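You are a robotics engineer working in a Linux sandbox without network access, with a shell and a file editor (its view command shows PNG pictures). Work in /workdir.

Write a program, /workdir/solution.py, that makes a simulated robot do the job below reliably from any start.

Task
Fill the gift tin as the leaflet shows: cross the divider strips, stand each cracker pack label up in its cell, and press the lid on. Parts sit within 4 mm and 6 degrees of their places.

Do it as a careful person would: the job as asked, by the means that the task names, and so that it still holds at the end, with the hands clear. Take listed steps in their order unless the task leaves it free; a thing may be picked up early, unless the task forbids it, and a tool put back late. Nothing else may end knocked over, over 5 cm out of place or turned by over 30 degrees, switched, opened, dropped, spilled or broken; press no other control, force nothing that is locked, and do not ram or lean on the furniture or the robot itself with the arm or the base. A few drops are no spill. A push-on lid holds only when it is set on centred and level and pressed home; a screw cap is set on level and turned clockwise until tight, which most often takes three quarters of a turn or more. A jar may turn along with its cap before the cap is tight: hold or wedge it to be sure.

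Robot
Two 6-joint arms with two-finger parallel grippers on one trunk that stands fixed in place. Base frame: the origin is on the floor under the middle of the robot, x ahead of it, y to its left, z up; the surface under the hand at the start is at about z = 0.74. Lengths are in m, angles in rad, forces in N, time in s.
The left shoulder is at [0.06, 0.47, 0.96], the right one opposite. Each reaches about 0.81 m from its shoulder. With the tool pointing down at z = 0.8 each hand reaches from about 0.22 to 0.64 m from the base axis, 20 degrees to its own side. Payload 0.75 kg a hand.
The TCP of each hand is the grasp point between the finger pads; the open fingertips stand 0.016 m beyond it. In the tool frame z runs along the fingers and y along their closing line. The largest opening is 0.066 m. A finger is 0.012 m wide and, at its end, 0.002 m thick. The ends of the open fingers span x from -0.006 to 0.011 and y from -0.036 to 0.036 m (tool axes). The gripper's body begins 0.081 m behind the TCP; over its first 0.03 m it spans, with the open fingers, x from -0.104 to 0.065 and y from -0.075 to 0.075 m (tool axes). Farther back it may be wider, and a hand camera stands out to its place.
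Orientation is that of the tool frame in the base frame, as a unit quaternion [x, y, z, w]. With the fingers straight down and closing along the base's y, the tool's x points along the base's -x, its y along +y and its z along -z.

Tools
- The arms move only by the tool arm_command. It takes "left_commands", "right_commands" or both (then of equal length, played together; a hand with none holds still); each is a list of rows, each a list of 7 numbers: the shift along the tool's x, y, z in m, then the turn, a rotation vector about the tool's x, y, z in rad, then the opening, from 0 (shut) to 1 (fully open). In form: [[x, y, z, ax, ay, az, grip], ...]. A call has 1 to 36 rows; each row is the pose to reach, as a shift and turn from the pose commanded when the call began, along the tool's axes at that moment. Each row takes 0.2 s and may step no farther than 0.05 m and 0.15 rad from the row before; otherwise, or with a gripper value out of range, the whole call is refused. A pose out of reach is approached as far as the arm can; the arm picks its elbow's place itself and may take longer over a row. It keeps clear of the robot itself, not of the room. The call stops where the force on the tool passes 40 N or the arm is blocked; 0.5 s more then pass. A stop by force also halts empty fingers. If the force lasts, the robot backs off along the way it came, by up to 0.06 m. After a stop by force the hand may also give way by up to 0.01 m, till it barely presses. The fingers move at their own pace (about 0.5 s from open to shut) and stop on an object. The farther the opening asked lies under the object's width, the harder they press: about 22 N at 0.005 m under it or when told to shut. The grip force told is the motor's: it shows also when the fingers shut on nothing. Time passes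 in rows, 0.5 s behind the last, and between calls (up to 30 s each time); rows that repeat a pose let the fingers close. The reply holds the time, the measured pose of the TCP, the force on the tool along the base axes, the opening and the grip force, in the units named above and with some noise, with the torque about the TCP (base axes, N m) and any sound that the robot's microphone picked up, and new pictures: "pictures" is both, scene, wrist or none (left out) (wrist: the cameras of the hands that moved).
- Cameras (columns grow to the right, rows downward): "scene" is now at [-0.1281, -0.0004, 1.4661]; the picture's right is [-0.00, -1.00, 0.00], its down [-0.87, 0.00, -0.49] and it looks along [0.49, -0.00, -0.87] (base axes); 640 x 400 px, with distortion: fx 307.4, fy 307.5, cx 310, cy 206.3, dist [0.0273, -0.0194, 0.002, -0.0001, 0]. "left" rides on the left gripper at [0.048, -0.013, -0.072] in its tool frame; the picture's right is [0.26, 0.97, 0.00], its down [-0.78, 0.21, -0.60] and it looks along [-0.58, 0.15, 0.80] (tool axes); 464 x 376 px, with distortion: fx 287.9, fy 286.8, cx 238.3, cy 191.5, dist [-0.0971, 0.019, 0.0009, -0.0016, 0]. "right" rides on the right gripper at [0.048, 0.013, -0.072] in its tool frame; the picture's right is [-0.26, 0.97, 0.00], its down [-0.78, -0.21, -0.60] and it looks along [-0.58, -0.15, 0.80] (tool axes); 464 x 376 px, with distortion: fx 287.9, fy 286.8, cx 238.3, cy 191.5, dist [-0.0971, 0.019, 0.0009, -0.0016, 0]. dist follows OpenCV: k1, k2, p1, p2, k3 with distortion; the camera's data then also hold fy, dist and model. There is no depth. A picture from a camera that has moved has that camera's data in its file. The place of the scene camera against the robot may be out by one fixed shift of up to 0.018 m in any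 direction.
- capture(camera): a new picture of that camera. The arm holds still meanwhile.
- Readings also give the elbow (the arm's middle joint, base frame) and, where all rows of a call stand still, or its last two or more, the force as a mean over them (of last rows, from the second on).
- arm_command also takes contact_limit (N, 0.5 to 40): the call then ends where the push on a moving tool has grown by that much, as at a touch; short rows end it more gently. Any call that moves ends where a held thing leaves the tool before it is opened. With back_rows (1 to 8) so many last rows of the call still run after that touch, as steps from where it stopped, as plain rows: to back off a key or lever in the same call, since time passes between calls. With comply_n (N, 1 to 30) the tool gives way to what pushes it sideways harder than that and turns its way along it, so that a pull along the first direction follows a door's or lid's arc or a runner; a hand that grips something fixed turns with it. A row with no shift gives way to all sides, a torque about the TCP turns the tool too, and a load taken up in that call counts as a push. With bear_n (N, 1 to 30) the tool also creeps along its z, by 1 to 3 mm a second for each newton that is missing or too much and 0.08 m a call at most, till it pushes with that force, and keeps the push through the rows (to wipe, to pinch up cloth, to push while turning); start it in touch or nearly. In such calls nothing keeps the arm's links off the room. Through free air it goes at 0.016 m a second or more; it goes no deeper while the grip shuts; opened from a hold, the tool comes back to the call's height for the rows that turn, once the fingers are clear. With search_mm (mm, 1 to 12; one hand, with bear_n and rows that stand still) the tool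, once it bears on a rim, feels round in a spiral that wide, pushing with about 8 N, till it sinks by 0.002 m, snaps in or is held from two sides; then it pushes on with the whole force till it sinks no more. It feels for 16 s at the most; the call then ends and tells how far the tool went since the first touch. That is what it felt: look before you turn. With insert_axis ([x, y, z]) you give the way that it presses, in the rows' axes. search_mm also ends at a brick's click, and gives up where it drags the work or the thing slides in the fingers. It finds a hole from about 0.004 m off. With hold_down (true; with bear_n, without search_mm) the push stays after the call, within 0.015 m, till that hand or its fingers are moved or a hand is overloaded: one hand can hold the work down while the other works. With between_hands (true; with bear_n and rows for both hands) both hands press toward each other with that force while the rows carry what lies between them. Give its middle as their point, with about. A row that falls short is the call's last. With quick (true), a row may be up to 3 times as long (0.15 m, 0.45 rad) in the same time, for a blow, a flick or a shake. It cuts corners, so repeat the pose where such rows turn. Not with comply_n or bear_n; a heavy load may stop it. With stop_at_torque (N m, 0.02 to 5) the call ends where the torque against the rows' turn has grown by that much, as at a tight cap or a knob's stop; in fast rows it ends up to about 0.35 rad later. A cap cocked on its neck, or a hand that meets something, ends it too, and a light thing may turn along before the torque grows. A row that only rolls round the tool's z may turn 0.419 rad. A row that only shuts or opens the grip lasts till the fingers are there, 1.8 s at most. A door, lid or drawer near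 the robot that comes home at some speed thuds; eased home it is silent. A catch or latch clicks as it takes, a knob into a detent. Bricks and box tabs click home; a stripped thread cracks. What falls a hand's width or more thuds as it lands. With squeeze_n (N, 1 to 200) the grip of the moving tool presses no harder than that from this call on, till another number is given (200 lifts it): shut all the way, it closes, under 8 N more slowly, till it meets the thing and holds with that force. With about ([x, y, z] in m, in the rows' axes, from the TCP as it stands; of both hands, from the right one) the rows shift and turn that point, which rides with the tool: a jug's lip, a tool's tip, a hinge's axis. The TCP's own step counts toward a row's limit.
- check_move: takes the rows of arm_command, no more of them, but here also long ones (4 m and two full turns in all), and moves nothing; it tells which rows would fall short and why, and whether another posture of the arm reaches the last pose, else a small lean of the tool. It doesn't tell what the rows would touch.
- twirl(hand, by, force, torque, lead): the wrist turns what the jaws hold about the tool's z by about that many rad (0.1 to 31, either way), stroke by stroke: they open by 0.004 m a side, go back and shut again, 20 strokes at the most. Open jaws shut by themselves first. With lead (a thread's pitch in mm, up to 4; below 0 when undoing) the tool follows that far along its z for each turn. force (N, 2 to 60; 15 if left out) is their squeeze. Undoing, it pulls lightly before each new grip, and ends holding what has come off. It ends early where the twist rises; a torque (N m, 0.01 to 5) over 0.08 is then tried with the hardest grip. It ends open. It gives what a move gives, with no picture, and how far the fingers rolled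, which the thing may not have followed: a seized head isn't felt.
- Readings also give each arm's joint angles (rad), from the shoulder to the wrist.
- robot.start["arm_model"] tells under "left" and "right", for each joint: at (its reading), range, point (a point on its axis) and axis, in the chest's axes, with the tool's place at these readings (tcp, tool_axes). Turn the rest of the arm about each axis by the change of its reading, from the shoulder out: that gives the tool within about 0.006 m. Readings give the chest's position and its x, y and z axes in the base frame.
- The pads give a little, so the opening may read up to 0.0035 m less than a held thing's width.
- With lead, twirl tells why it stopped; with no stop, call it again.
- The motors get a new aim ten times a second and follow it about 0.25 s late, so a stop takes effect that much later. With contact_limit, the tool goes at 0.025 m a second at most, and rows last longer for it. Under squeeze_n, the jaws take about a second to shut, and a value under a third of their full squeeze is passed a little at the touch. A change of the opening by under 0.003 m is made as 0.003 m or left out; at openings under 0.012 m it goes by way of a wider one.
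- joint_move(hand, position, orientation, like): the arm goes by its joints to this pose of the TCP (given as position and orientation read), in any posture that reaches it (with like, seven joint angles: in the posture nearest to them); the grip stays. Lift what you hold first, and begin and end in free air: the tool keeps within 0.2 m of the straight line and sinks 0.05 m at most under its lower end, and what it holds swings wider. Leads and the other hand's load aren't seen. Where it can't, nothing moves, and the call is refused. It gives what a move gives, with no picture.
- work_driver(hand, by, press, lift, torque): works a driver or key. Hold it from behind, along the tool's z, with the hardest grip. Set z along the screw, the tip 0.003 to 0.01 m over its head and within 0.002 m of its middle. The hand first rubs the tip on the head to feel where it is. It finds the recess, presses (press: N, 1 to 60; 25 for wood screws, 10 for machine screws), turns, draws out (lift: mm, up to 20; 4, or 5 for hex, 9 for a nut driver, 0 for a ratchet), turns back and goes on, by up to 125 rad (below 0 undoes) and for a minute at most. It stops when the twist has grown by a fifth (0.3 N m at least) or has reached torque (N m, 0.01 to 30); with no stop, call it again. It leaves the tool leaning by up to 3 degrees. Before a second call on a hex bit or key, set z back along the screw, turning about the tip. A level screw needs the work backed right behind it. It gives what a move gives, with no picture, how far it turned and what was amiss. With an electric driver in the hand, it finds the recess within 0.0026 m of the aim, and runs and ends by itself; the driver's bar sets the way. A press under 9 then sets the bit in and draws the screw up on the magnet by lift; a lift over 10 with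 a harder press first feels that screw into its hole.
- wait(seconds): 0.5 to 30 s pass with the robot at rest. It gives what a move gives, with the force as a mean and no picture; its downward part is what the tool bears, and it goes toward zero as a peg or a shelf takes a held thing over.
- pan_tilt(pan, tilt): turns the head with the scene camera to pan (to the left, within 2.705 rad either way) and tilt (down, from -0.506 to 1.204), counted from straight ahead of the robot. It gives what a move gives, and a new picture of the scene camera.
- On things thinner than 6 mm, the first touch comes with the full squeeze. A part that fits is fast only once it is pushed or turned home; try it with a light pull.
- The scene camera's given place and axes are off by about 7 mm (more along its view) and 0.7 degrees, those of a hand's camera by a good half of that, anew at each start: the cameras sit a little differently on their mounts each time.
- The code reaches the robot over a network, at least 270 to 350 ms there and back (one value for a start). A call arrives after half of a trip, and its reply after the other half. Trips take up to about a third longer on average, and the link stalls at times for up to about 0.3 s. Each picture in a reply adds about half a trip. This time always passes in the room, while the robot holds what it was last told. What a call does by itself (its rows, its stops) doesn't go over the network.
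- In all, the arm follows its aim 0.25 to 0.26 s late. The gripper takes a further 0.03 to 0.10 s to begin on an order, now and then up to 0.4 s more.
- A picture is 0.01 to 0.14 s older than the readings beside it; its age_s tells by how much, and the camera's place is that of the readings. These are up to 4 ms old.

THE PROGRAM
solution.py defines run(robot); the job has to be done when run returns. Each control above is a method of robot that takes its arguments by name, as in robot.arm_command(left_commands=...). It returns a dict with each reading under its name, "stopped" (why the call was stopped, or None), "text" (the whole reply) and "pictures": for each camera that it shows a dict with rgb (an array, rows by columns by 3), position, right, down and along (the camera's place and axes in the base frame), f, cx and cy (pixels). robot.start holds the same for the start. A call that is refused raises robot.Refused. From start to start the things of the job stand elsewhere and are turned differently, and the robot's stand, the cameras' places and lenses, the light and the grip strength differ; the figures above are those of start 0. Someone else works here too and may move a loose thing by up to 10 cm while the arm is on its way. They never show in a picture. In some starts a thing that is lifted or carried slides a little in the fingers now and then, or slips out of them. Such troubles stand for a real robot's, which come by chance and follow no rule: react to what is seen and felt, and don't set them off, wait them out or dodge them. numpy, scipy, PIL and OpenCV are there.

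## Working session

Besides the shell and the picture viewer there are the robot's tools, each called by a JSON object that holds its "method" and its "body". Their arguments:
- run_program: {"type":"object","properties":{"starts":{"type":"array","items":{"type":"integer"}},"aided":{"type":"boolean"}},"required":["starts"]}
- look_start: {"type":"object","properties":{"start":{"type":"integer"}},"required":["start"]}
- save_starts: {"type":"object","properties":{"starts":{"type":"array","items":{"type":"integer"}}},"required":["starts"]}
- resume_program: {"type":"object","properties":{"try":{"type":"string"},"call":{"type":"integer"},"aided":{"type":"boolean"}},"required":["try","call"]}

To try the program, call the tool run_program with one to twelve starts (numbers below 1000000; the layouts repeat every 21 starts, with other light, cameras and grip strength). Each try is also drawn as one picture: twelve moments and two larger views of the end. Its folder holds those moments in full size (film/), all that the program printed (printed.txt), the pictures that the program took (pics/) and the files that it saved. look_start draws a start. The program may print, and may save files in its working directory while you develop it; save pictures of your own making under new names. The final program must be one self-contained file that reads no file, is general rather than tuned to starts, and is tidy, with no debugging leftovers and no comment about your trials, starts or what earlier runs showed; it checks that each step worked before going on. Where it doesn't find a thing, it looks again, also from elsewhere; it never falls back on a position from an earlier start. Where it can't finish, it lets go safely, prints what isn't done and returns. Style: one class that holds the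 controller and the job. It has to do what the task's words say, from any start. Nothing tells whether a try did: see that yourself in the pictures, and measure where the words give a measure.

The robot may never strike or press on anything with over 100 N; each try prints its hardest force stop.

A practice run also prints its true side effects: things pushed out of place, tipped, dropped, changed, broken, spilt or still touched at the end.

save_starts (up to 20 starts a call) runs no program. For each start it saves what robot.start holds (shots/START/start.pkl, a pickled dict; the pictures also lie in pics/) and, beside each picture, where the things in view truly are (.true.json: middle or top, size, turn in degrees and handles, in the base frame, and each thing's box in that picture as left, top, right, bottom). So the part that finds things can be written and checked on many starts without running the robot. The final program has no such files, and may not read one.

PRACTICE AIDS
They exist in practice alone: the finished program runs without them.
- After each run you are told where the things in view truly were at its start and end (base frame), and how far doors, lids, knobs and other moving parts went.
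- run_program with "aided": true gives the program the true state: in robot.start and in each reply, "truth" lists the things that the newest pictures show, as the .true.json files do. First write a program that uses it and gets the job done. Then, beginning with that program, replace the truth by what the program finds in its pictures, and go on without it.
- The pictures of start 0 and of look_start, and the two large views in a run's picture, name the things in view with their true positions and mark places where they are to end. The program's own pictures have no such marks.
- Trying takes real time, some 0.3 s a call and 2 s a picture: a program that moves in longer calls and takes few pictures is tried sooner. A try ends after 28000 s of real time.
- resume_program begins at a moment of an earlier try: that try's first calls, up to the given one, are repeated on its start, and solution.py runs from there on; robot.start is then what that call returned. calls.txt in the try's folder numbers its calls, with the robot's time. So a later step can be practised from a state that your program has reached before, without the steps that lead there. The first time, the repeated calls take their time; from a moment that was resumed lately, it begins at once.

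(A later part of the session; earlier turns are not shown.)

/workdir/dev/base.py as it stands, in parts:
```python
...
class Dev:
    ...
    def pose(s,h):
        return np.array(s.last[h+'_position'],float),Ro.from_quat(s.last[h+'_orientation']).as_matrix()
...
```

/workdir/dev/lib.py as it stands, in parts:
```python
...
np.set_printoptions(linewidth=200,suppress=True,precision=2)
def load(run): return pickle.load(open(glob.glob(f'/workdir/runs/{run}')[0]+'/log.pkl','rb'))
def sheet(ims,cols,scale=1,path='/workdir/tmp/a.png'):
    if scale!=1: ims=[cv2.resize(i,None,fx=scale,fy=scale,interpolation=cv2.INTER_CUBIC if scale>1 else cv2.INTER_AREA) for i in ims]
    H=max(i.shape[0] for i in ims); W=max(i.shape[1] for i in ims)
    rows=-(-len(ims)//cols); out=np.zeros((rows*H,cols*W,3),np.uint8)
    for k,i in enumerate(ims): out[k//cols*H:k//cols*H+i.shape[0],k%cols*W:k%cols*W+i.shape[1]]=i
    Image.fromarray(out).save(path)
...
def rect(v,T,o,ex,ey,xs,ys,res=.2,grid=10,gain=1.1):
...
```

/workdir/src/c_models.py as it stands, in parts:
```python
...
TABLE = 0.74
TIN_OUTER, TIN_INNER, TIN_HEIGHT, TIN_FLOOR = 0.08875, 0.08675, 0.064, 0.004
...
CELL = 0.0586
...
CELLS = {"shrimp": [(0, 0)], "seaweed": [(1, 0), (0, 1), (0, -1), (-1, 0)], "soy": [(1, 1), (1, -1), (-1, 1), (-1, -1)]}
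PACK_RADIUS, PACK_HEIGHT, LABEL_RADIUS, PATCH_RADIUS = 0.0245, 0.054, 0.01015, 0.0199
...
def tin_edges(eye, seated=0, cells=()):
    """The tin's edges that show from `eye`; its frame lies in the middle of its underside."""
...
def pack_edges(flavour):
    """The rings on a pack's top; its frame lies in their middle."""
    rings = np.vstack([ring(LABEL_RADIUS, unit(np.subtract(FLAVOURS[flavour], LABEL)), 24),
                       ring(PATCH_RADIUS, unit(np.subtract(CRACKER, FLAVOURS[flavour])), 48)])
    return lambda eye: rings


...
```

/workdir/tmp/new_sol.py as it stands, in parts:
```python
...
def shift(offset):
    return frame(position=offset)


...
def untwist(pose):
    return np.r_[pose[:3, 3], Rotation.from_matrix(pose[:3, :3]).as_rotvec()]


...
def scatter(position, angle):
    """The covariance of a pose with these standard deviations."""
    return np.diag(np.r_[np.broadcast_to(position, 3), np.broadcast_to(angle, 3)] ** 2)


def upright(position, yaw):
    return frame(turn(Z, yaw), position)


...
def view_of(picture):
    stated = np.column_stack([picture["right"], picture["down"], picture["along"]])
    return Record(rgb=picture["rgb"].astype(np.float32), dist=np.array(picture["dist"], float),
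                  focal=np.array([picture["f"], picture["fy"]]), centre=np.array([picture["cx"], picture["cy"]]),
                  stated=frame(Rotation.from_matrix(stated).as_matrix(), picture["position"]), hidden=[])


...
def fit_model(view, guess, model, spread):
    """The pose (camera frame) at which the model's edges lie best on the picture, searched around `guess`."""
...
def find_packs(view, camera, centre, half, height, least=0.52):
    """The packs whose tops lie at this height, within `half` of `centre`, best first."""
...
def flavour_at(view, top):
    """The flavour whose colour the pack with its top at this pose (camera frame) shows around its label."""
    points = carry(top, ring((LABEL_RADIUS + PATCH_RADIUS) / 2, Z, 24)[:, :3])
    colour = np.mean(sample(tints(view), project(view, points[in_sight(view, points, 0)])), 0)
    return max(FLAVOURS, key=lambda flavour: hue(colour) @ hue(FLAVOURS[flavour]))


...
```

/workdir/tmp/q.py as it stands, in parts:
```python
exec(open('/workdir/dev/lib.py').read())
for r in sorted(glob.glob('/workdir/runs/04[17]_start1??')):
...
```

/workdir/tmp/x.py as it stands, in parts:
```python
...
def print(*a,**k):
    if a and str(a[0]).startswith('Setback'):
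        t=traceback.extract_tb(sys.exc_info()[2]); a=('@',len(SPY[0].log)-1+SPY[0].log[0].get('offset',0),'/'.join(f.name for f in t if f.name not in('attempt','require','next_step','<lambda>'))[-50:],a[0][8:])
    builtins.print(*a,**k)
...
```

{"method": "run_program", "body": {"starts": [200,201,202,203,204,205,206,207,208,209,210,211]}}

```text
start 200: the program ran to its end; ended at 1504 s after 500 calls; force stops 0; side effects: none; picture: runs/048_start200/film.png
truly, at the start (base frame, m): gift tin middle [0.603, -0.132, 0.772], turned -95.0 degrees; divider strip middle [0.606, -0.268, 0.765], turned 2.0 degrees; divider strip middle [0.607, -0.302, 0.765], turned 2.0 degrees; divider strip middle [0.608, -0.336, 0.765], turned 2.0 degrees; divider strip middle [0.61, -0.37, 0.765], turned 2.0 degrees; seaweed cracker pack middle [0.415, -0.21, 0.767], turned -6.0 degrees; soy cracker pack middle [0.333, 0.178, 0.767], turned -81.0 degrees; soy cracker pack middle [0.704, 0.218, 0.767], turned 121.0 degrees; soy cracker pack middle [0.582, 0.246, 0.767], turned -7.0 degrees; seaweed cracker pack middle [0.609, 0.159, 0.767], turned -44.0 degrees; shrimp cracker pack middle [0.444, 0.206, 0.767], turned -153.0 degrees; seaweed cracker pack middle [0.413, -0.065, 0.767], turned -129.0 degrees; seaweed cracker pack middle [0.627, 0.078, 0.767], turned -169.0 degrees; soy cracker pack middle [0.286, -0.065, 0.767], turned -66.0 degrees; tin lid middle [0.541, -0.495, 0.794], turned -87.0 degrees; new heating bar middle [0.53, 0.63, 0.801], turned -90.0 degrees
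truly, at the end (base frame, m): gift tin middle [0.294, 0.007, 0.772], turned -91.0 degrees; tin lid middle [0.294, 0.007, 0.799], turned -1.0 degrees; thumb nut middle [0.53, 0.512, 0.817], turned -90.0 degrees; lid block middle [0.541, -0.495, 0.77], turned -87.0 degrees; new heating bar middle [0.53, 0.63, 0.801], turned -90.0 degrees; press bar middle [0.649, 0.63, 0.908], turned to 100.0 degrees (shut 0.0, open 100.0); scorched heating bar middle [0.58, 0.355, 0.758], turned 0.0 degrees; bar rest middle [0.58, 0.355, 0.746], turned 0.0 degrees
truly, parts that move: press bar turns from 0 (shut) to 100 (open) degrees: 100 at the start, 100 to 100 on the way, 100 at the end
The tin is filled and closed.

start 201: the program ran to its end; ended at 1440 s after 482 calls; force stops 0; side effects: none; picture: runs/048_start201/film.png
truly, at the start (base frame, m): gift tin middle [0.534, 0.096, 0.772], turned -90.0 degrees; divider strip middle [0.478, -0.098, 0.765], turned -9.0 degrees; divider strip middle [0.472, -0.132, 0.765], turned -9.0 degrees; divider strip middle [0.467, -0.165, 0.765], turned -9.0 degrees; divider strip middle [0.461, -0.199, 0.765], turned -9.0 degrees; seaweed cracker pack middle [0.317, 0.356, 0.767], turned 4.0 degrees; soy cracker pack middle [0.556, 0.441, 0.767], turned -95.0 degrees; soy cracker pack middle [0.394, 0.38, 0.767], turned -8.0 degrees; soy cracker pack middle [0.576, 0.257, 0.767], turned -120.0 degrees; seaweed cracker pack middle [0.314, 0.027, 0.767], turned -131.0 degrees; shrimp cracker pack middle [0.301, 0.153, 0.767], turned 13.0 degrees; seaweed cracker pack middle [0.612, -0.115, 0.767], turned -8.0 degrees; seaweed cracker pack middle [0.295, 0.453, 0.767], turned 78.0 degrees; soy cracker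 pack middle [0.601, 0.341, 0.767], turned 11.0 degrees; tin lid middle [0.58, -0.34, 0.794], turned -93.0 degrees; strip rack middle [0.469, -0.148, 0.749], turned -99.0 degrees
truly, at the end (base frame, m): gift tin middle [0.285, 0.015, 0.772], turned -90.0 degrees; tin lid middle [0.285, 0.015, 0.799], turned 0.0 degrees; thumb nut middle [0.48, 0.712, 0.817], turned -90.0 degrees; scorched heating bar middle [0.53, 0.555, 0.758], turned 0.0 degrees; bar rest middle [0.53, 0.555, 0.746], turned 0.0 degrees; lid block middle [0.58, -0.34, 0.77], turned -93.0 degrees
The tin is filled and closed.

start 202: the program ran to its end; ended at 1480 s after 485 calls; force stops 0; side effects: none; picture: runs/048_start202/film.png
truly, at the start (base frame, m): gift tin middle [0.467, 0.016, 0.772], turned -88.0 degrees; divider strip middle [0.506, -0.122, 0.765], turned 0.0 degrees; divider strip middle [0.506, -0.156, 0.765], turned 0.0 degrees; divider strip middle [0.506, -0.19, 0.765], turned 0.0 degrees; divider strip middle [0.506, -0.224, 0.765], turned 0.0 degrees; seaweed cracker pack middle [0.569, 0.248, 0.767], turned -2.0 degrees; soy cracker pack middle [0.726, 0.283, 0.767], turned 79.0 degrees; soy cracker pack middle [0.381, 0.422, 0.767], turned -30.0 degrees; soy cracker pack middle [0.24, 0.081, 0.767], turned 91.0 degrees; seaweed cracker pack middle [0.469, 0.183, 0.767], turned -19.0 degrees; shrimp cracker pack middle [0.511, 0.377, 0.767], turned 44.0 degrees; seaweed cracker pack middle [0.364, 0.247, 0.767], turned 49.0 degrees; seaweed cracker pack middle [0.479, 0.272, 0.767], turned 104.0 degrees; soy cracker pack middle [0.627, 0.388, 0.767], turned 173.0 degrees; tin lid middle [0.389, -0.347, 0.794], turned -88.0 degrees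; scorched heating bar middle [0.53, 0.505, 0.758], turned 0.0 degrees
truly, at the end (base frame, m): gift tin middle [0.298, 0.003, 0.772], turned -90.0 degrees; tin lid middle [0.298, 0.003, 0.8], turned -90.0 degrees; lid block middle [0.389, -0.347, 0.77], turned -88.0 degrees; thumb nut middle [0.48, 0.662, 0.817], turned -90.0 degrees; scorched heating bar middle [0.53, 0.505, 0.758], turned 0.0 degrees; bar rest middle [0.53, 0.505, 0.746], turned 0.0 degrees; new heating bar middle [0.48, 0.78, 0.801], turned -90.0 degrees
Setback: a soy pack isn't where it was.
The tin is filled and closed.

start 203: the program ran to its end; ended at 1568 s after 517 calls; force stops 0; side effects: none; picture: runs/048_start203/film.png
truly, at the start (base frame, m): gift tin middle [0.51, -0.081, 0.772], turned 81.0 degrees; divider strip middle [0.466, -0.23, 0.765], turned 9.0 degrees; divider strip middle [0.472, -0.264, 0.765], turned 9.0 degrees; divider strip middle [0.478, -0.298, 0.765], turned 9.0 degrees; divider strip middle [0.483, -0.331, 0.765], turned 9.0 degrees; seaweed cracker pack middle [0.572, 0.273, 0.767], turned 82.0 degrees; soy cracker pack middle [0.478, 0.154, 0.767], turned 87.0 degrees; soy cracker pack middle [0.708, 0.165, 0.767], turned -156.0 degrees; soy cracker pack middle [0.351, -0.134, 0.767], turned -24.0 degrees; seaweed cracker pack middle [0.381, 0.279, 0.767], turned -121.0 degrees; shrimp cracker pack middle [0.342, 0.15, 0.767], turned 108.0 degrees; seaweed cracker pack middle [0.56, 0.08, 0.767], turned 124.0 degrees; seaweed cracker pack middle [0.436, 0.07, 0.767], turned -100.0 degrees; soy cracker pack middle [0.612, 0.17, 0.767], turned -146.0 degrees; tin lid middle [0.513, -0.466, 0.794], turned -83.0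 degrees; strip rack middle [0.475, -0.281, 0.749], turned -81.0 degrees
truly, at the end (base frame, m): gift tin middle [0.298, 0.006, 0.772], turned 89.0 degrees; tin lid middle [0.298, 0.005, 0.8], turned -1.0 degrees; thumb nut middle [0.48, 0.562, 0.817], turned -90.0 degrees; lid block middle [0.513, -0.466, 0.77], turned -83.0 degrees; new heating bar middle [0.48, 0.68, 0.801], turned -90.0 degrees; scorched heating bar middle [0.53, 0.405, 0.758], turned 0.0 degrees; bar rest middle [0.53, 0.405, 0.746], turned 0.0 degrees; press bar middle [0.599, 0.68, 0.908], turned to 100.0 degrees (shut 0.0, open 100.0); strip rack middle [0.475, -0.281, 0.749], turned -81.0 degrees
truly, parts that move: press bar turns from 0 (shut) to 100 (open) degrees: 100 at the start, 100 to 100 on the way, 100 at the end
The tin is filled and closed.

start 204: the program ran to its end; ended at 1499 s after 490 calls; force stops 0; side effects: none; picture: runs/048_start204/film.png
truly, at the start (base frame, m): gift tin middle [0.602, -0.048, 0.772], turned 90.0 degrees; divider strip middle [0.56, -0.164, 0.765], turned 0.0 degrees; divider strip middle [0.56, -0.198, 0.765], turned 0.0 degrees; divider strip middle [0.56, -0.232, 0.765], turned 0.0 degrees; divider strip middle [0.56, -0.266, 0.765], turned 0.0 degrees; seaweed cracker pack middle [0.41, 0.018, 0.767], turned -81.0 degrees; soy cracker pack middle [0.371, 0.375, 0.767], turned 164.0 degrees; soy cracker pack middle [0.322, 0.105, 0.767], turned -102.0 degrees; soy cracker pack middle [0.431, 0.157, 0.767], turned 15.0 degrees; seaweed cracker pack middle [0.625, 0.133, 0.767], turned 160.0 degrees; shrimp cracker pack middle [0.57, 0.229, 0.767], turned 71.0 degrees; seaweed cracker pack middle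 [0.429, 0.274, 0.767], turned -53.0 degrees; seaweed cracker pack middle [0.599, 0.344, 0.767], turned 73.0 degrees; soy cracker pack middle [0.724, 0.176, 0.767], turned 0.0 degrees; tin lid middle [0.481, -0.396, 0.794], turned -100.0 degrees; scorched heating bar middle [0.58, 0.455, 0.758], turned 0.0 degrees
truly, at the end (base frame, m): gift tin middle [0.296, 0.013, 0.772], turned 89.0 degrees; tin lid middle [0.296, 0.013, 0.799], turned -91.0 degrees; lid block middle [0.481, -0.396, 0.77], turned -100.0 degrees; thumb nut middle [0.53, 0.612, 0.817], turned -90.0 degrees; scorched heating bar middle [0.58, 0.455, 0.758], turned 0.0 degrees; bar rest middle [0.58, 0.455, 0.746], turned 0.0 degrees; new heating bar middle [0.53, 0.73, 0.801], turned -90.0 degrees
Setback: a seaweed pack isn't where it was.
The tin is filled and closed.

start 205: the program ran to its end; ended at 1549 s after 481 calls; force stops 0; side effects: none; picture: runs/048_start205/film.png
truly, at the start (base frame, m): gift tin middle [0.515, 0.143, 0.772], turned -87.0 degrees; divider strip middle [0.411, -0.009, 0.765], turned 11.0 degrees; divider strip middle [0.417, -0.042, 0.765], turned 11.0 degrees; divider strip middle [0.424, -0.075, 0.765], turned 11.0 degrees; divider strip middle [0.431, -0.108, 0.765], turned 11.0 degrees; seaweed cracker pack middle [0.262, 0.151, 0.767], turned 26.0 degrees; soy cracker pack middle [0.519, 0.349, 0.767], turned -128.0 degrees; soy cracker pack middle [0.568, 0.522, 0.767], turned -141.0 degrees; soy cracker pack middle [0.615, 0.303, 0.767], turned 45.0 degrees; seaweed cracker pack middle [0.658, 0.165, 0.767], turned 2.0 degrees; shrimp cracker pack middle [0.255, 0.482, 0.767], turned -74.0 degrees; seaweed cracker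 pack middle [0.464, 0.476, 0.767], turned -3.0 degrees; seaweed cracker pack middle [0.343, 0.086, 0.767], turned 116.0 degrees; soy cracker pack middle [0.678, 0.464, 0.767], turned 143.0 degrees; tin lid middle [0.594, -0.286, 0.794], turned -53.0 degrees; strip rack middle [0.421, -0.059, 0.749], turned -79.0 degrees
truly, at the end (base frame, m): gift tin middle [0.296, 0.084, 0.772], turned -74.0 degrees; tin lid middle [0.296, 0.084, 0.799], turned 16.0 degrees; scorched heating bar middle [0.53, 0.605, 0.758], turned 0.0 degrees; bar rest middle [0.53, 0.605, 0.746], turned 0.0 degrees; thumb nut middle [0.48, 0.762, 0.817], turned -90.0 degrees; lid block middle [0.594, -0.286, 0.77], turned -53.0 degrees
Setback: a seaweed pack isn't where it was.
The tin is filled and closed.

start 206: the program ran to its end; ended at 1516 s after 501 calls; force stops 0; side effects: none; picture: runs/048_start206/film.png
truly, at the start (base frame, m): gift tin middle [0.481, -0.042, 0.772], turned -89.0 degrees; divider strip middle [0.563, -0.185, 0.765], turned -19.0 degrees; divider strip middle [0.552, -0.218, 0.765], turned -19.0 degrees; divider strip middle [0.541, -0.25, 0.765], turned -19.0 degrees; divider strip middle [0.53, -0.282, 0.765], turned -19.0 degrees; seaweed cracker pack middle [0.482, 0.156, 0.767], turned 37.0 degrees; soy cracker pack middle [0.262, 0.138, 0.767], turned -76.0 degrees; soy cracker pack middle [0.706, 0.207, 0.767], turned -112.0 degrees; soy cracker pack middle [0.272, -0.053, 0.767], turned -55.0 degrees; seaweed cracker pack middle [0.4, 0.336, 0.767], turned -89.0 degrees; shrimp cracker pack middle [0.582, 0.215, 0.767], turned 19.0 degrees; seaweed cracker pack middle [0.653, -0.071, 0.767], turned -24.0 degrees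; seaweed cracker pack middle [0.624, 0.111, 0.767], turned 117.0 degrees; soy cracker pack middle [0.552, 0.32, 0.767], turned 17.0 degrees; tin lid middle [0.453, -0.446, 0.794], turned -86.0 degrees; scorched heating bar middle [0.53, 0.405, 0.758], turned 0.0 degrees
truly, at the end (base frame, m): gift tin middle [0.297, 0.01, 0.772], turned -91.0 degrees; tin lid middle [0.297, 0.01, 0.799], turned -91.0 degrees; thumb nut middle [0.48, 0.562, 0.817], turned -90.0 degrees; lid block middle [0.453, -0.446, 0.77], turned -86.0 degrees; new heating bar middle [0.48, 0.68, 0.801], turned -90.0 degrees; scorched heating bar middle [0.53, 0.405, 0.758], turned 0.0 degrees; bar rest middle [0.53, 0.405, 0.746], turned 0.0 degrees; press bar middle [0.599, 0.68, 0.908], turned to 100.0 degrees (shut 0.0, open 100.0)
truly, parts that move: press bar turns from 0 (shut) to 100 (open) degrees: 100 at the start, 100 to 100 on the way, 100 at the end
Setback: a soy pack isn't where it was.
The tin is filled and closed.

start 207: the program ran to its end; ended at 1425 s after 468 calls; force stops 0; side effects: none; picture: runs/048_start207/film.png
truly, at the start (base frame, m): gift tin middle [0.51, 0.03, 0.772], turned -90.0 degrees; divider strip middle [0.534, -0.098, 0.765], turned -6.0 degrees; divider strip middle [0.53, -0.131, 0.765], turned -6.0 degrees; divider strip middle [0.527, -0.165, 0.765], turned -6.0 degrees; divider strip middle [0.523, -0.199, 0.765], turned -6.0 degrees; seaweed cracker pack middle [0.302, 0.214, 0.767], turned 163.0 degrees; soy cracker pack middle [0.435, 0.186, 0.767], turned 94.0 degrees; soy cracker pack middle [0.64, 0.401, 0.767], turned 67.0 degrees; soy cracker pack middle [0.526, 0.27, 0.767], turned 141.0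 degrees; seaweed cracker pack middle [0.352, 0.334, 0.767], turned 68.0 degrees; shrimp cracker pack middle [0.51, 0.391, 0.767], turned 123.0 degrees; seaweed cracker pack middle [0.616, 0.17, 0.767], turned 131.0 degrees; seaweed cracker pack middle [0.431, 0.331, 0.767], turned 82.0 degrees; soy cracker pack middle [0.675, 0.048, 0.767], turned -87.0 degrees; tin lid middle [0.569, -0.35, 0.794], turned -109.0 degrees; strip rack middle [0.529, -0.148, 0.749], turned -96.0 degrees
truly, at the end (base frame, m): gift tin middle [0.294, 0.013, 0.772], turned -90.0 degrees; tin lid middle [0.294, 0.013, 0.8], turned -90.0 degrees; thumb nut middle [0.48, 0.662, 0.817], turned -90.0 degrees; scorched heating bar middle [0.53, 0.505, 0.758], turned 0.0 degrees; bar rest middle [0.53, 0.505, 0.746], turned 0.0 degrees; lid block middle [0.569, -0.35, 0.77], turned -109.0 degrees; new heating bar middle [0.48, 0.78, 0.801], turned -90.0 degrees
Setback: a seaweed pack isn't where it was.
The tin is filled and closed.

start 208: the program ran to its end; ended at 1437 s after 462 calls; force stops 0; side effects: none; picture: runs/048_start208/film.png
truly, at the start (base frame, m): gift tin middle [0.51, -0.02, 0.772], turned -90.0 degrees; divider strip middle [0.513, -0.157, 0.765], turned 18.0 degrees; divider strip middle [0.523, -0.19, 0.765], turned 18.0 degrees; divider strip middle [0.534, -0.222, 0.765], turned 18.0 degrees; divider strip middle [0.544, -0.255, 0.765], turned 18.0 degrees; seaweed cracker pack middle [0.465, 0.354, 0.767], turned 105.0 degrees; soy cracker pack middle [0.288, 0.164, 0.767], turned -21.0 degrees; soy cracker pack middle [0.515, 0.235, 0.767], turned -84.0 degrees; soy cracker pack middle [0.548, 0.161, 0.767], turned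 -3.0 degrees; seaweed cracker pack middle [0.364, 0.311, 0.767], turned -116.0 degrees; shrimp cracker pack middle [0.426, 0.12, 0.767], turned 101.0 degrees; seaweed cracker pack middle [0.664, -0.046, 0.767], turned -4.0 degrees; seaweed cracker pack middle [0.685, 0.254, 0.767], turned -5.0 degrees; soy cracker pack middle [0.639, 0.377, 0.767], turned -3.0 degrees; tin lid middle [0.48, -0.451, 0.794], turned -121.0 degrees; strip rack middle [0.528, -0.206, 0.749], turned -72.0 degrees
truly, at the end (base frame, m): gift tin middle [0.29, 0.006, 0.772], turned -89.0 degrees; tin lid middle [0.29, 0.006, 0.8], turned -90.0 degrees; thumb nut middle [0.48, 0.612, 0.817], turned -90.0 degrees; lid block middle [0.48, -0.451, 0.77], turned -121.0 degrees; scorched heating bar middle [0.53, 0.455, 0.758], turned 0.0 degrees; bar rest middle [0.53, 0.455, 0.746], turned 0.0 degrees; new heating bar middle [0.48, 0.73, 0.801], turned -90.0 degrees; press bar middle [0.599, 0.73, 0.908], turned to 100.0 degrees (shut 0.0, open 100.0)
truly, parts that move: press bar turns from 0 (shut) to 100 (open) degrees: 100 at the start, 100 to 100 on the way, 100 at the end
Setback: a shrimp pack isn't where it was.
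The tin is filled and closed.

start 209: the program ran to its end; ended at 1879 s after 614 calls; force stops 0; side effects: none; picture: runs/048_start209/film.png
truly, at the start (base frame, m): gift tin middle [0.496, -0.064, 0.772], turned 88.0 degrees; divider strip middle [0.48, -0.249, 0.765], turned -18.0 degrees; divider strip middle [0.469, -0.282, 0.765], turned -18.0 degrees; divider strip middle [0.459, -0.314, 0.765], turned -18.0 degrees; divider strip middle [0.449, -0.346, 0.765], turned -18.0 degrees; seaweed cracker pack middle [0.653, 0.014, 0.767], turned 80.0 degrees; soy cracker pack middle [0.339, -0.023, 0.767], turned -77.0 degrees; soy cracker pack middle [0.299, 0.106, 0.767], turned 37.0 degrees; soy cracker pack middle [0.333, -0.211, 0.767], turned 86.0 degrees; seaweed cracker pack middle [0.47, 0.088, 0.767], turned 158.0 degrees; shrimp cracker pack middle [0.425, 0.194, 0.767], turned 175.0 degrees; seaweed cracker pack middle [0.736, 0.254, 0.767], turned 162.0 degrees; seaweed cracker pack middle [0.562, 0.085, 0.767], turned -136.0 degrees; soy cracker pack middle [0.475, 0.328, 0.767], turned 105.0 degrees; tin lid middle [0.569, -0.489, 0.794], turned -89.0 degrees; strip rack middle [0.464, -0.298, 0.749], turned -108.0 degrees
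truly, at the end (base frame, m): gift tin middle [0.297, 0.008, 0.772], turned 90.0 degrees; tin lid middle [0.297, 0.007, 0.8], turned 0.0 degrees; thumb nut middle [0.48, 0.562, 0.817], turned -90.0 degrees; new heating bar middle [0.48, 0.68, 0.801], turned -90.0 degrees; scorched heating bar middle [0.53, 0.405, 0.758], turned 0.0 degrees; strip rack middle [0.464, -0.298, 0.749], turned -108.0 degrees; bar rest middle [0.53, 0.405, 0.746], turned 0.0 degrees; lid block middle [0.569, -0.489, 0.77], turned -89.0 degrees; press bar middle [0.599, 0.68, 0.908], turned to 100.0 degrees (shut 0.0, open 100.0)
truly, parts that move: press bar turns from 0 (shut) to 100 (open) degrees: 100 at the start, 100 to 100 on the way, 100 at the end
Setback: the pack's cell is out of reach.
Setback: the pack's cell is out of reach.
Setback: the right arm was stopped.
Setback: the right arm was stopped.
The tin is filled and closed.

start 210: the program ran to its end; ended at 1359 s after 459 calls; force stops 0; side effects: none; picture: runs/048_start210/film.png
truly, at the start (base frame, m): gift tin middle [0.523, 0.014, 0.772], turned -88.0 degrees; divider strip middle [0.521, -0.118, 0.765], turned -2.0 degrees; divider strip middle [0.52, -0.152, 0.765], turned -2.0 degrees; divider strip middle [0.519, -0.186, 0.765], turned -2.0 degrees; divider strip middle [0.518, -0.22, 0.765], turned -2.0 degrees; seaweed cracker pack middle [0.294, 0.079, 0.767], turned 13.0 degrees; soy cracker pack middle [0.354, 0.173, 0.767], turned 73.0 degrees; soy cracker pack middle [0.353, 0.442, 0.767], turned 82.0 degrees; soy cracker pack middle [0.378, 0.025, 0.767], turned -82.0 degrees; seaweed cracker pack middle [0.298, 0.286, 0.767], turned -118.0 degrees; shrimp cracker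 pack middle [0.72, 0.401, 0.767], turned 162.0 degrees; seaweed cracker pack middle [0.552, 0.174, 0.767], turned 128.0 degrees; seaweed cracker pack middle [0.678, 0.287, 0.767], turned 52.0 degrees; soy cracker pack middle [0.439, 0.199, 0.767], turned 114.0 degrees; tin lid middle [0.387, -0.365, 0.794], turned -115.0 degrees; scorched heating bar middle [0.53, 0.505, 0.758], turned 0.0 degrees
truly, at the end (base frame, m): gift tin middle [0.294, 0.005, 0.772], turned -90.0 degrees; tin lid middle [0.294, 0.005, 0.799], turned -90.0 degrees; lid block middle [0.387, -0.365, 0.77], turned -115.0 degrees; thumb nut middle [0.48, 0.662, 0.817], turned -90.0 degrees; scorched heating bar middle [0.53, 0.505, 0.758], turned 0.0 degrees; bar rest middle [0.53, 0.505, 0.746], turned 0.0 degrees; new heating bar middle [0.48, 0.78, 0.801], turned -90.0 degrees
The tin is filled and closed.

start 211: the program ran to its end; ended at 1628 s after 531 calls; force stops 0; side effects: none; picture: runs/048_start211/film.png
truly, at the start (base frame, m): gift tin middle [0.515, 0.04, 0.772], turned -89.0 degrees; divider strip middle [0.544, -0.11, 0.765], turned 2.0 degrees; divider strip middle [0.546, -0.144, 0.765], turned 2.0 degrees; divider strip middle [0.547, -0.178, 0.765], turned 2.0 degrees; divider strip middle [0.549, -0.212, 0.765], turned 2.0 degrees; seaweed cracker pack middle [0.653, -0.056, 0.767], turned 89.0 degrees; soy cracker pack middle [0.416, 0.275, 0.767], turned 15.0 degrees; soy cracker pack middle [0.634, 0.273, 0.767], turned 88.0 degrees; soy cracker pack middle [0.35, 0.149, 0.767], turned -107.0 degrees; seaweed cracker pack middle [0.546, 0.376, 0.767], turned -170.0 degrees; shrimp cracker pack middle [0.556, 0.292, 0.767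], turned -139.0 degrees; seaweed cracker pack middle [0.564, 0.182, 0.767], turned -69.0 degrees; seaweed cracker pack middle [0.478, 0.193, 0.767], turned -167.0 degrees; soy cracker pack middle [0.654, 0.357, 0.767], turned -47.0 degrees; tin lid middle [0.427, -0.349, 0.794], turned -87.0 degrees
truly, at the end (base frame, m): gift tin middle [0.296, 0.005, 0.772], turned -90.0 degrees; tin lid middle [0.296, 0.005, 0.8], turned -90.0 degrees; lid block middle [0.427, -0.349, 0.77], turned -87.0 degrees; thumb nut middle [0.48, 0.662, 0.817], turned -90.0 degrees; scorched heating bar middle [0.53, 0.505, 0.758], turned 0.0 degrees; bar rest middle [0.53, 0.505, 0.746], turned 0.0 degrees; new heating bar middle [0.48, 0.78, 0.801], turned -90.0 degrees
Setback: the left arm was stopped.
Setback: the pack isn't seen in the hand.
The tin is filled and closed.
```

```bash
cd /workdir; ls runs/048_start209 runs/048_start209/film; ls runs/048_start209/pics | tail -20; tail -90 runs/048_start200/calls.txt | cut -c1-150 | head -60; cat runs/048_start209/pics/$(ls runs/048_start209/pics | grep json | tail -1)
```

```text
runs/048_start209:
calls.txt
film
film.png
pics
printed.txt
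solution.py

runs/048_start209/film:
00_0s.png
01_50s.png
02_111s.png
03_185s.png
04_299s.png
05_464s.png
06_719s.png
07_891s.png
08_1098s.png
09_1334s.png
10_1624s.png
11_1879s.png
620_right.json
620_right.png
623_left.json
623_left.png
626_right.json
626_right.png
628_right.json
628_right.png
637_left.json
637_left.png
640_left.json
640_left.png
643_left.json
643_left.png
654_left.json
654_left.png
664_left.json
664_left.png
674_left.json
674_left.png
411 1247.0 s arm_command
412 1249.8 s arm_command
413 1252.2 s arm_command
414 1253.9 s arm_command
415 1257.3 s arm_command
416 1260.6 s arm_command
417 1261.0 s capture
418 1267.5 s arm_command
419 1268.9 s arm_command
420 1270.0 s joint_move
421 1270.3 s capture
422 1274.0 s arm_command
423 1274.4 s capture
424 1277.7 s arm_command
425 1281.4 s arm_command
426 1285.1 s arm_command
427 1292.7 s arm_command
428 1293.1 s capture
429 1296.1 s arm_command
430 1298.5 s arm_command
431 1300.9 s arm_command
432 1303.4 s arm_command
433 1305.8 s arm_command
434 1308.9 s arm_command
435 1311.3 s arm_command
436 1313.8 s arm_command
437 1316.7 s arm_command
438 1319.6 s arm_command
439 1322.0 s arm_command
440 1324.5 s arm_command
441 1325.9 s arm_command
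442 1329.3 s arm_command
443 1332.8 s arm_command
444 1333.1 s capture
445 1338.2 s arm_command
446 1339.2 s joint_move
447 1339.6 s capture
448 1347.2 s arm_command
449 1352.5 s arm_command
450 1352.8 s capture
451 1357.0 s arm_command
452 1361.2 s joint_move
453 1364.6 s arm_command
454 1365.0 s capture
455 1369.6 s arm_command
456 1373.2 s arm_command
457 1375.7 s arm_command
458 1378.2 s arm_command
459 1380.6 s arm_command
460 1383.0 s arm_command
461 1385.5 s arm_command
462 1387.1 s arm_command
463 1390.6 s arm_command
464 1393.8 s arm_command
465 1397.5 s arm_command
466 1403.3 s arm_command
467 1403.6 s capture
468 1411.9 s arm_command
469 1414.3 s arm_command
470 1414.6 s capture
{"position": [0.4469, 0.1567, 0.985], "right": [0.8482, -0.3261, -0.4175], "down": [0.0759, -0.705, 0.705], "along": [-0.5243, -0.6297, -0.5732], "f": 287.9, "cx": 238.3, "cy": 191.5, "fy": 286.8, "dist": [-0.0971, 0.019, 0.0009, -0.0016, 0], "model": "radial", "age_s": 0.106}
```

```bash
cd /workdir; cat > dev/verify.py <<'E'
# verify.py RUN: the filled tin before the lid goes on, with the packs' offsets measured in the picture
exec(open('/workdir/dev/lib.py').read())
import os
def pic(f):
    d=json.load(open(f[:-4]+'.json')); d['rgb']=np.array(Image.open(f).convert('RGB')); v=view_of(d); v.camera='left'; return v
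ims=[]; ALL={c:f for f in CELLS for c in CELLS[f]}
for r in sorted(glob.glob('/workdir/runs/'+sys.argv[1])):
    F=sorted(glob.glob(r+'/pics/*.png'),key=lambda f:int(os.path.basename(f).split('_')[0])); R=[i for i,f in enumerate(F) if 'right' in f]
    k=[i for i in R if json.load(open(F[i][:-4]+'.json'))['position'][1]<-.15][-1]
    while 'left' not in F[k]: k-=1
    v=pic(F[k]); c=v.stated; best=None
    mid=c[:3,3]+c[:3,2]*(.8-c[2,3])/c[2,2]
    for s in find_packs(v,c,mid,.08,.798):
        if s.flavour!='shrimp': continue
        for yaw in (-.15,0,.15,.3):
            f=fit_model(v,inv(c)@upright([*s.top[:2],TABLE],yaw),lambda e:tin_edges(e,4,ALL),scatter(.006,.05))
            if f and (not best or f.merit>best.merit): best=f
    if not best: print(r,'no fit'); ims.append(v.rgb.astype(np.uint8)); continue
    tops={}
    for cell,fl in ALL.items():
        g=best.pose@shift([cell[0]*CELL,cell[1]*CELL,TIN_FLOOR+PACK_HEIGHT]); f=fit_model(v,g,pack_edges(fl),scatter([.002,.002,.0002],[.001]*3))
        tops[cell]=norm(untwist(inv(g)@f.pose)[:2])*1000 if f and f.share>.55 and flavour_at(v,f.pose)==fl else np.nan
    print(r[-8:],os.path.basename(F[k]),'tin fit %.2f'%best.share,'pack offsets mm',np.round(list(tops.values()),1))
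    im=rect(v,best.pose,(0,0,58),X,Y,(-100,100),(-100,100),.5,grid=1000)
    for cell in ALL: cv2.circle(im,(int(200+cell[0]*CELL*2000),int(200-cell[1]*CELL*2000)),8,(255,0,0),1)
    cv2.putText(im,r[-3:],(5,30),0,.8,(255,0,0),2); ims.append(im)
sheet(ims,4)
E
python3 dev/verify.py '048_*'
```

```text
start200 504_left.png tin fit 1.00 pack offsets mm [0.4 0.2 0.9 1.2 0.3 0.6 1.  0.7 0.6]
start201 479_left.png tin fit 0.96 pack offsets mm [1.5 0.5 1.  0.9 1.  1.2 0.4 0.4 1.2]
start202 486_left.png tin fit 1.00 pack offsets mm [1.3 1.6 0.9 1.1 1.  0.4 0.7 0.4 0.6]
start203 514_left.png tin fit 0.81 pack offsets mm [0.1 nan 1.3 1.  0.5 nan 0.7 0.5 0.7]
start204 491_left.png tin fit 0.87 pack offsets mm [0.6 0.9 2.5 0.2 0.5 nan 1.  0.8 0.7]
start205 476_left.png tin fit 0.85 pack offsets mm [0.6 0.4 0.9 0.3 0.9 nan 0.7 0.4 0.8]
start206 510_left.png tin fit 0.93 pack offsets mm [1.5 1.5 0.6 1.  1.4 0.3 2.3 2.4 0.5]
start207 462_left.png tin fit 1.00 pack offsets mm [0.  0.8 0.7 0.6 2.1 0.8 0.5 1.  1.4]
start208 468_left.png tin fit 1.00 pack offsets mm [0.9 0.7 0.6 0.5 0.9 0.3 1.  0.5 1.9]
start209 623_left.png tin fit 1.00 pack offsets mm [0.4 0.4 0.9 1.  0.2 0.7 0.2 0.6 0.8]
start210 463_left.png tin fit 0.96 pack offsets mm [1.3 0.8 1.7 0.8 0.9 0.7 1.5 0.4 0.1]
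start211 532_left.png tin fit 0.83 pack offsets mm [0.9 0.5 1.2 0.7 0.9 0.3 1.1 0.3 nan]
```

View /workdir/tmp/a.png

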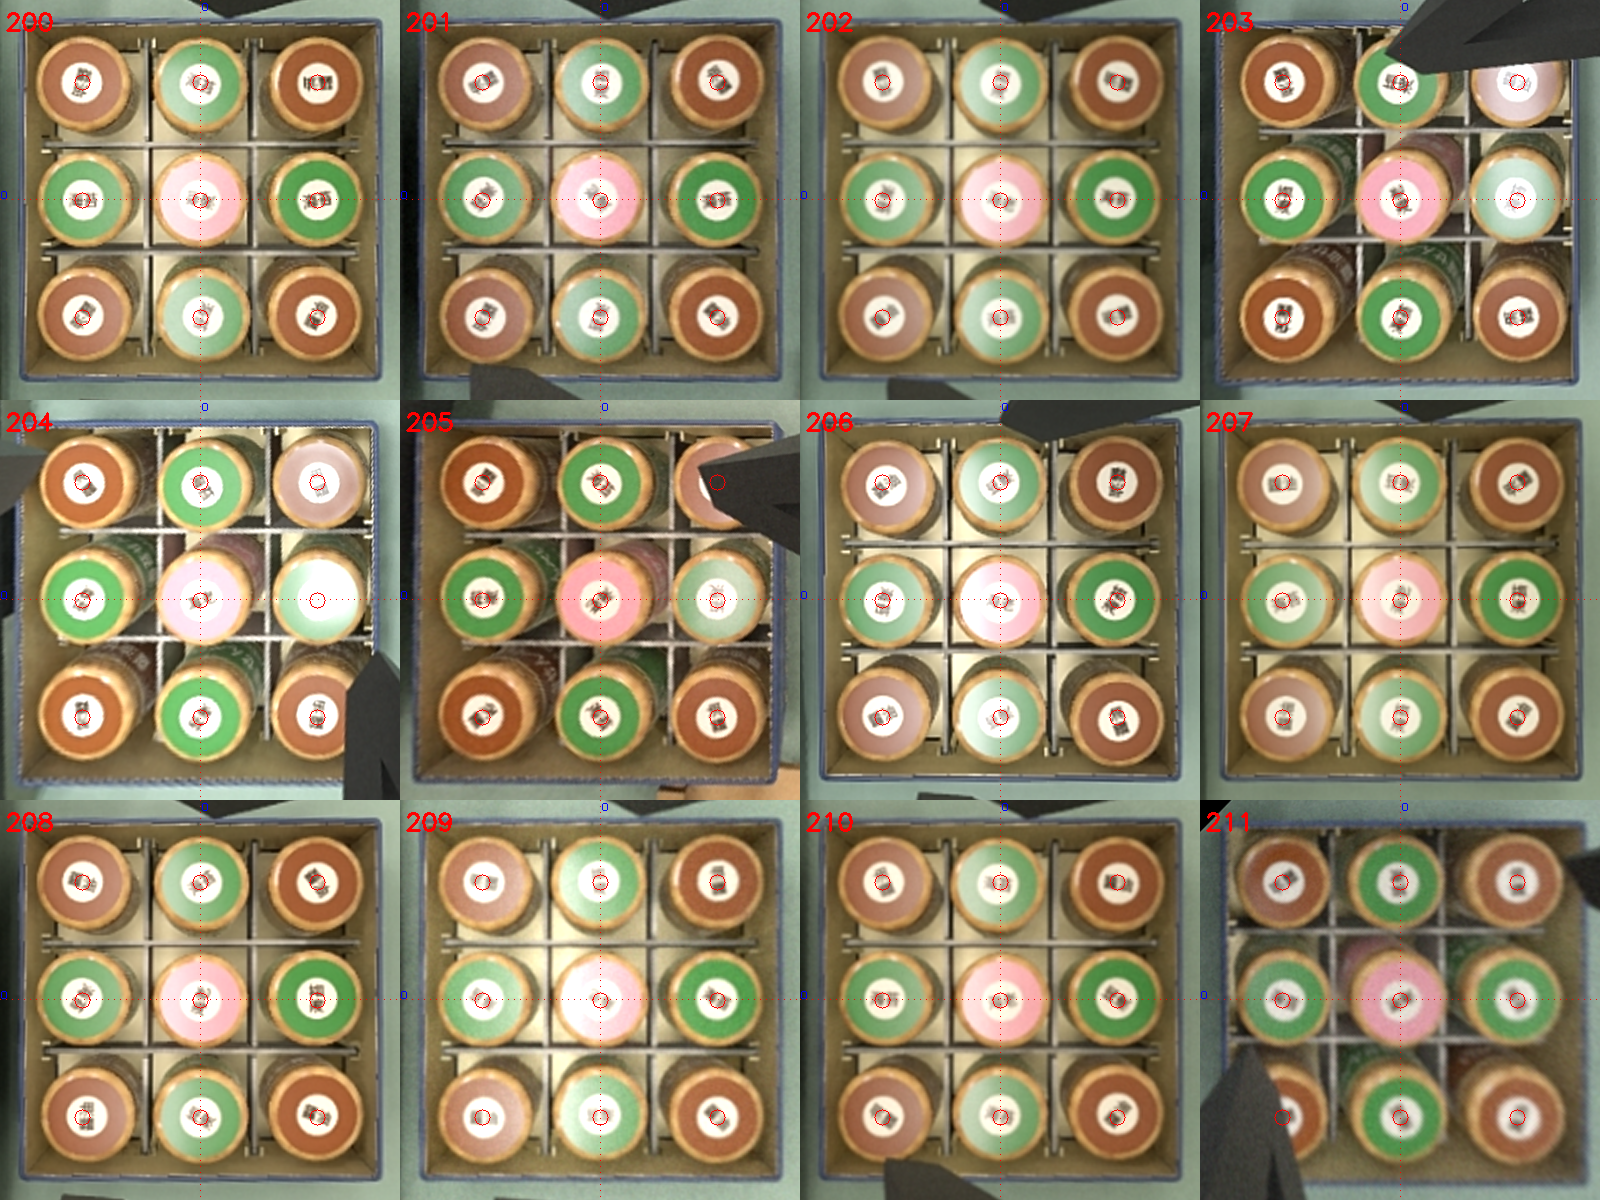

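```bash
cd /workdir; ls runs/048_start209/pics | grep png | tr '\n' ' ' | sed 's/.png//g'; echo; grep -v "arm_command" runs/048_start209/calls.txt | awk '{printf "%s:%s ",$1,substr($4,1,3)}'; echo;  ls runs/048_start211/pics | grep png | tr '\n' ' '| sed 's/.png//g'
```

```text
000_left 000_right 000_scene 001_scene 004_scene 007_left 011_left 016_right 020_right 025_right 030_left 034_left 053_left 056_left 075_left 077_left 094_right 108_right 112_right 117_left 120_left 124_right 135_left 139_right 158_left 161_right 172_left 177_right 196_left 201_right 212_left 222_right 240_left 244_right 253_left 258_right 273_left 276_left 278_left 287_left 296_left 298_left 301_left 308_left 319_left 321_left 323_left 329_left 344_left 348_left 350_left 366_left 368_left 375_left 383_left 386_left 388_left 401_left 403_left 410_left 425_left 428_left 430_left 436_left 444_left 449_right 451_right 456_right 467_right 472_left 474_left 479_left 489_left 493_left 495_left 502_scene 504_right 507_right 518_scene 520_left 523_left 526_right 529_right 532_left 535_left 545_left 559_left 562_left 565_right 569_right 580_left 583_left 590_left 609_scene 611_left 614_left 617_right 620_right 623_left 626_right 628_right 637_left 640_left 643_left 654_left 664_left 674_left 
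1:pan 2:joi 3:joi 4:cap 6:cap 9:cap 12:cap 15:cap 18:cap 21:cap 24:cap 37:joi 38:cap 40:cap 53:joi 54:cap 56:cap 69:cap 80:joi 81:cap 84:cap 87:joi 88:cap 91:cap 94:cap 103:cap 107:cap 120:joi 123:cap 126:cap 135:cap 140:cap 154:joi 157:cap 159:joi 161:cap 171:cap 180:cap 195:joi 197:cap 200:cap 209:cap 213:cap 225:joi 227:cap 230:cap 232:cap 239:joi 240:cap 249:cap 251:cap 253:cap 259:joi 260:cap 270:cap 272:cap 274:cap 279:joi 280:cap 294:cap 297:joi 298:cap 300:cap 314:joi 315:cap 317:cap 323:cap 331:cap 333:joi 334:cap 336:cap 348:cap 350:cap 356:joi 357:cap 371:cap 373:joi 374:cap 376:cap 381:cap 389:cap 392:joi 394:cap 396:cap 401:cap 411:cap 414:joi 416:cap 418:cap 423:cap 432:cap 435:joi 436:cap 438:cap 445:cap 447:cap 450:cap 460:joi 461:cap 463:cap 466:cap 469:cap 472:cap 475:cap 478:cap 486:joi 487:cap 501:cap 503:joi 504:cap 507:cap 509:joi 511:cap 521:cap 524:cap 531:cap 546:joi 547:joi 549:cap 551:cap 554:cap 557:cap 560:cap 563:cap 566:cap 568:cap 576:cap 579:cap 582:cap 591:joi 593:cap 601:joi 602:cap 612:cap 
000_left 000_right 000_scene 001_scene 004_scene 007_left 011_left 016_right 020_right 025_right 030_left 032_left 052_left 072_left 076_left 080_right 083_right 087_right 102_left 106_right 125_left 129_right 139_left 145_right 165_left 169_right 179_left 184_right 206_left 211_right 223_left 228_right 242_left 246_left 248_left 257_scene 259_right 262_right 265_left 278_scene 281_left 284_left 287_right 290_right 294_left 296_left 304_left 307_left 311_left 320_left 322_left 324_left 333_left 344_left 346_left 348_left 355_left 368_left 372_left 374_left 380_left 389_left 395_right 397_right 418_left 421_left 427_left 437_left 441_left 443_left 448_left 461_left 464_left 466_left 472_left 480_left 484_left 486_left 491_left 499_left 502_left 504_left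 511_left 519_left 522_left 528_left 532_left 536_right 538_right 546_left 549_left 552_left 565_left 574_left 585_left 
```

View /workdir/runs/048_start209/film.png

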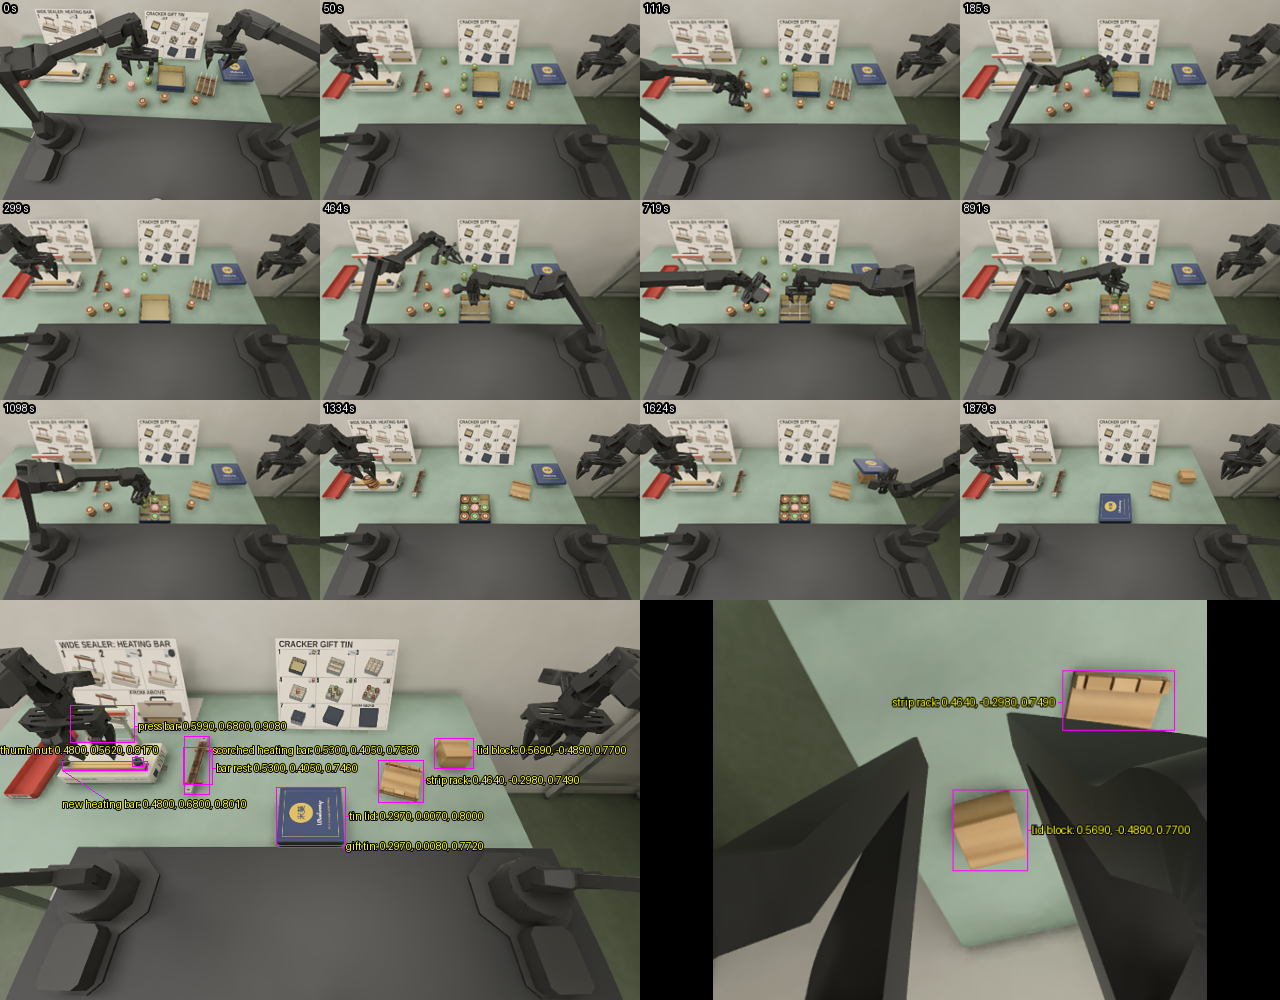

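```bash
cd /workdir; cat > dev/pp.py <<'E'
exec(open('/workdir/dev/lib.py').read())
ims=[]
for a in sys.argv[2:]:
    f=glob.glob(f'/workdir/runs/{sys.argv[1]}/pics/{a}_*.png')[0]; im=np.array(Image.open(f).convert('RGB'))
    if im.shape[1]>464: im=im[:376,88:552].copy()
    cv2.putText(im,f.split('/')[-1][:-4],(4,16),0,.55,(255,0,0),2); ims.append(im)
sheet(ims,4)
E
python3 dev/pp.py 048_start209 489 493 495 502 532 545 565 569 580 583 590 609; sed -n '504,549p' runs/048_start209/calls.txt | awk '{printf "%s:%s:%s ",$1,$2,substr($4,1,3)}'
```

```text
504:1507.5:cap 505:1515.2:arm 506:1520.7:arm 507:1521.1:cap 508:1525.2:arm 509:1529.4:joi 510:1532.9:arm 511:1533.3:cap 512:1538.0:arm 513:1541.7:arm 514:1544.1:arm 515:1546.5:arm 516:1548.2:arm 517:1551.5:arm 518:1554.7:arm 519:1558.5:arm 520:1564.4:arm 521:1564.8:cap 522:1573.0:arm 523:1575.6:arm 524:1575.9:cap 525:1580.6:arm 526:1583.0:arm 527:1585.5:arm 528:1587.9:arm 529:1590.4:arm 530:1592.9:arm 531:1593.2:cap 532:1595.8:arm 533:1598.3:arm 534:1600.7:arm 535:1606.6:arm 536:1608.8:arm 537:1613.1:arm 538:1621.2:arm 539:1623.6:arm 540:1630.7:arm 541:1633.0:arm 542:1634.7:arm 543:1638.2:arm 544:1643.2:arm 545:1646.7:arm 546:1647.7:joi 547:1651.7:joi 548:1655.2:arm 549:1655.5:cap 
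```

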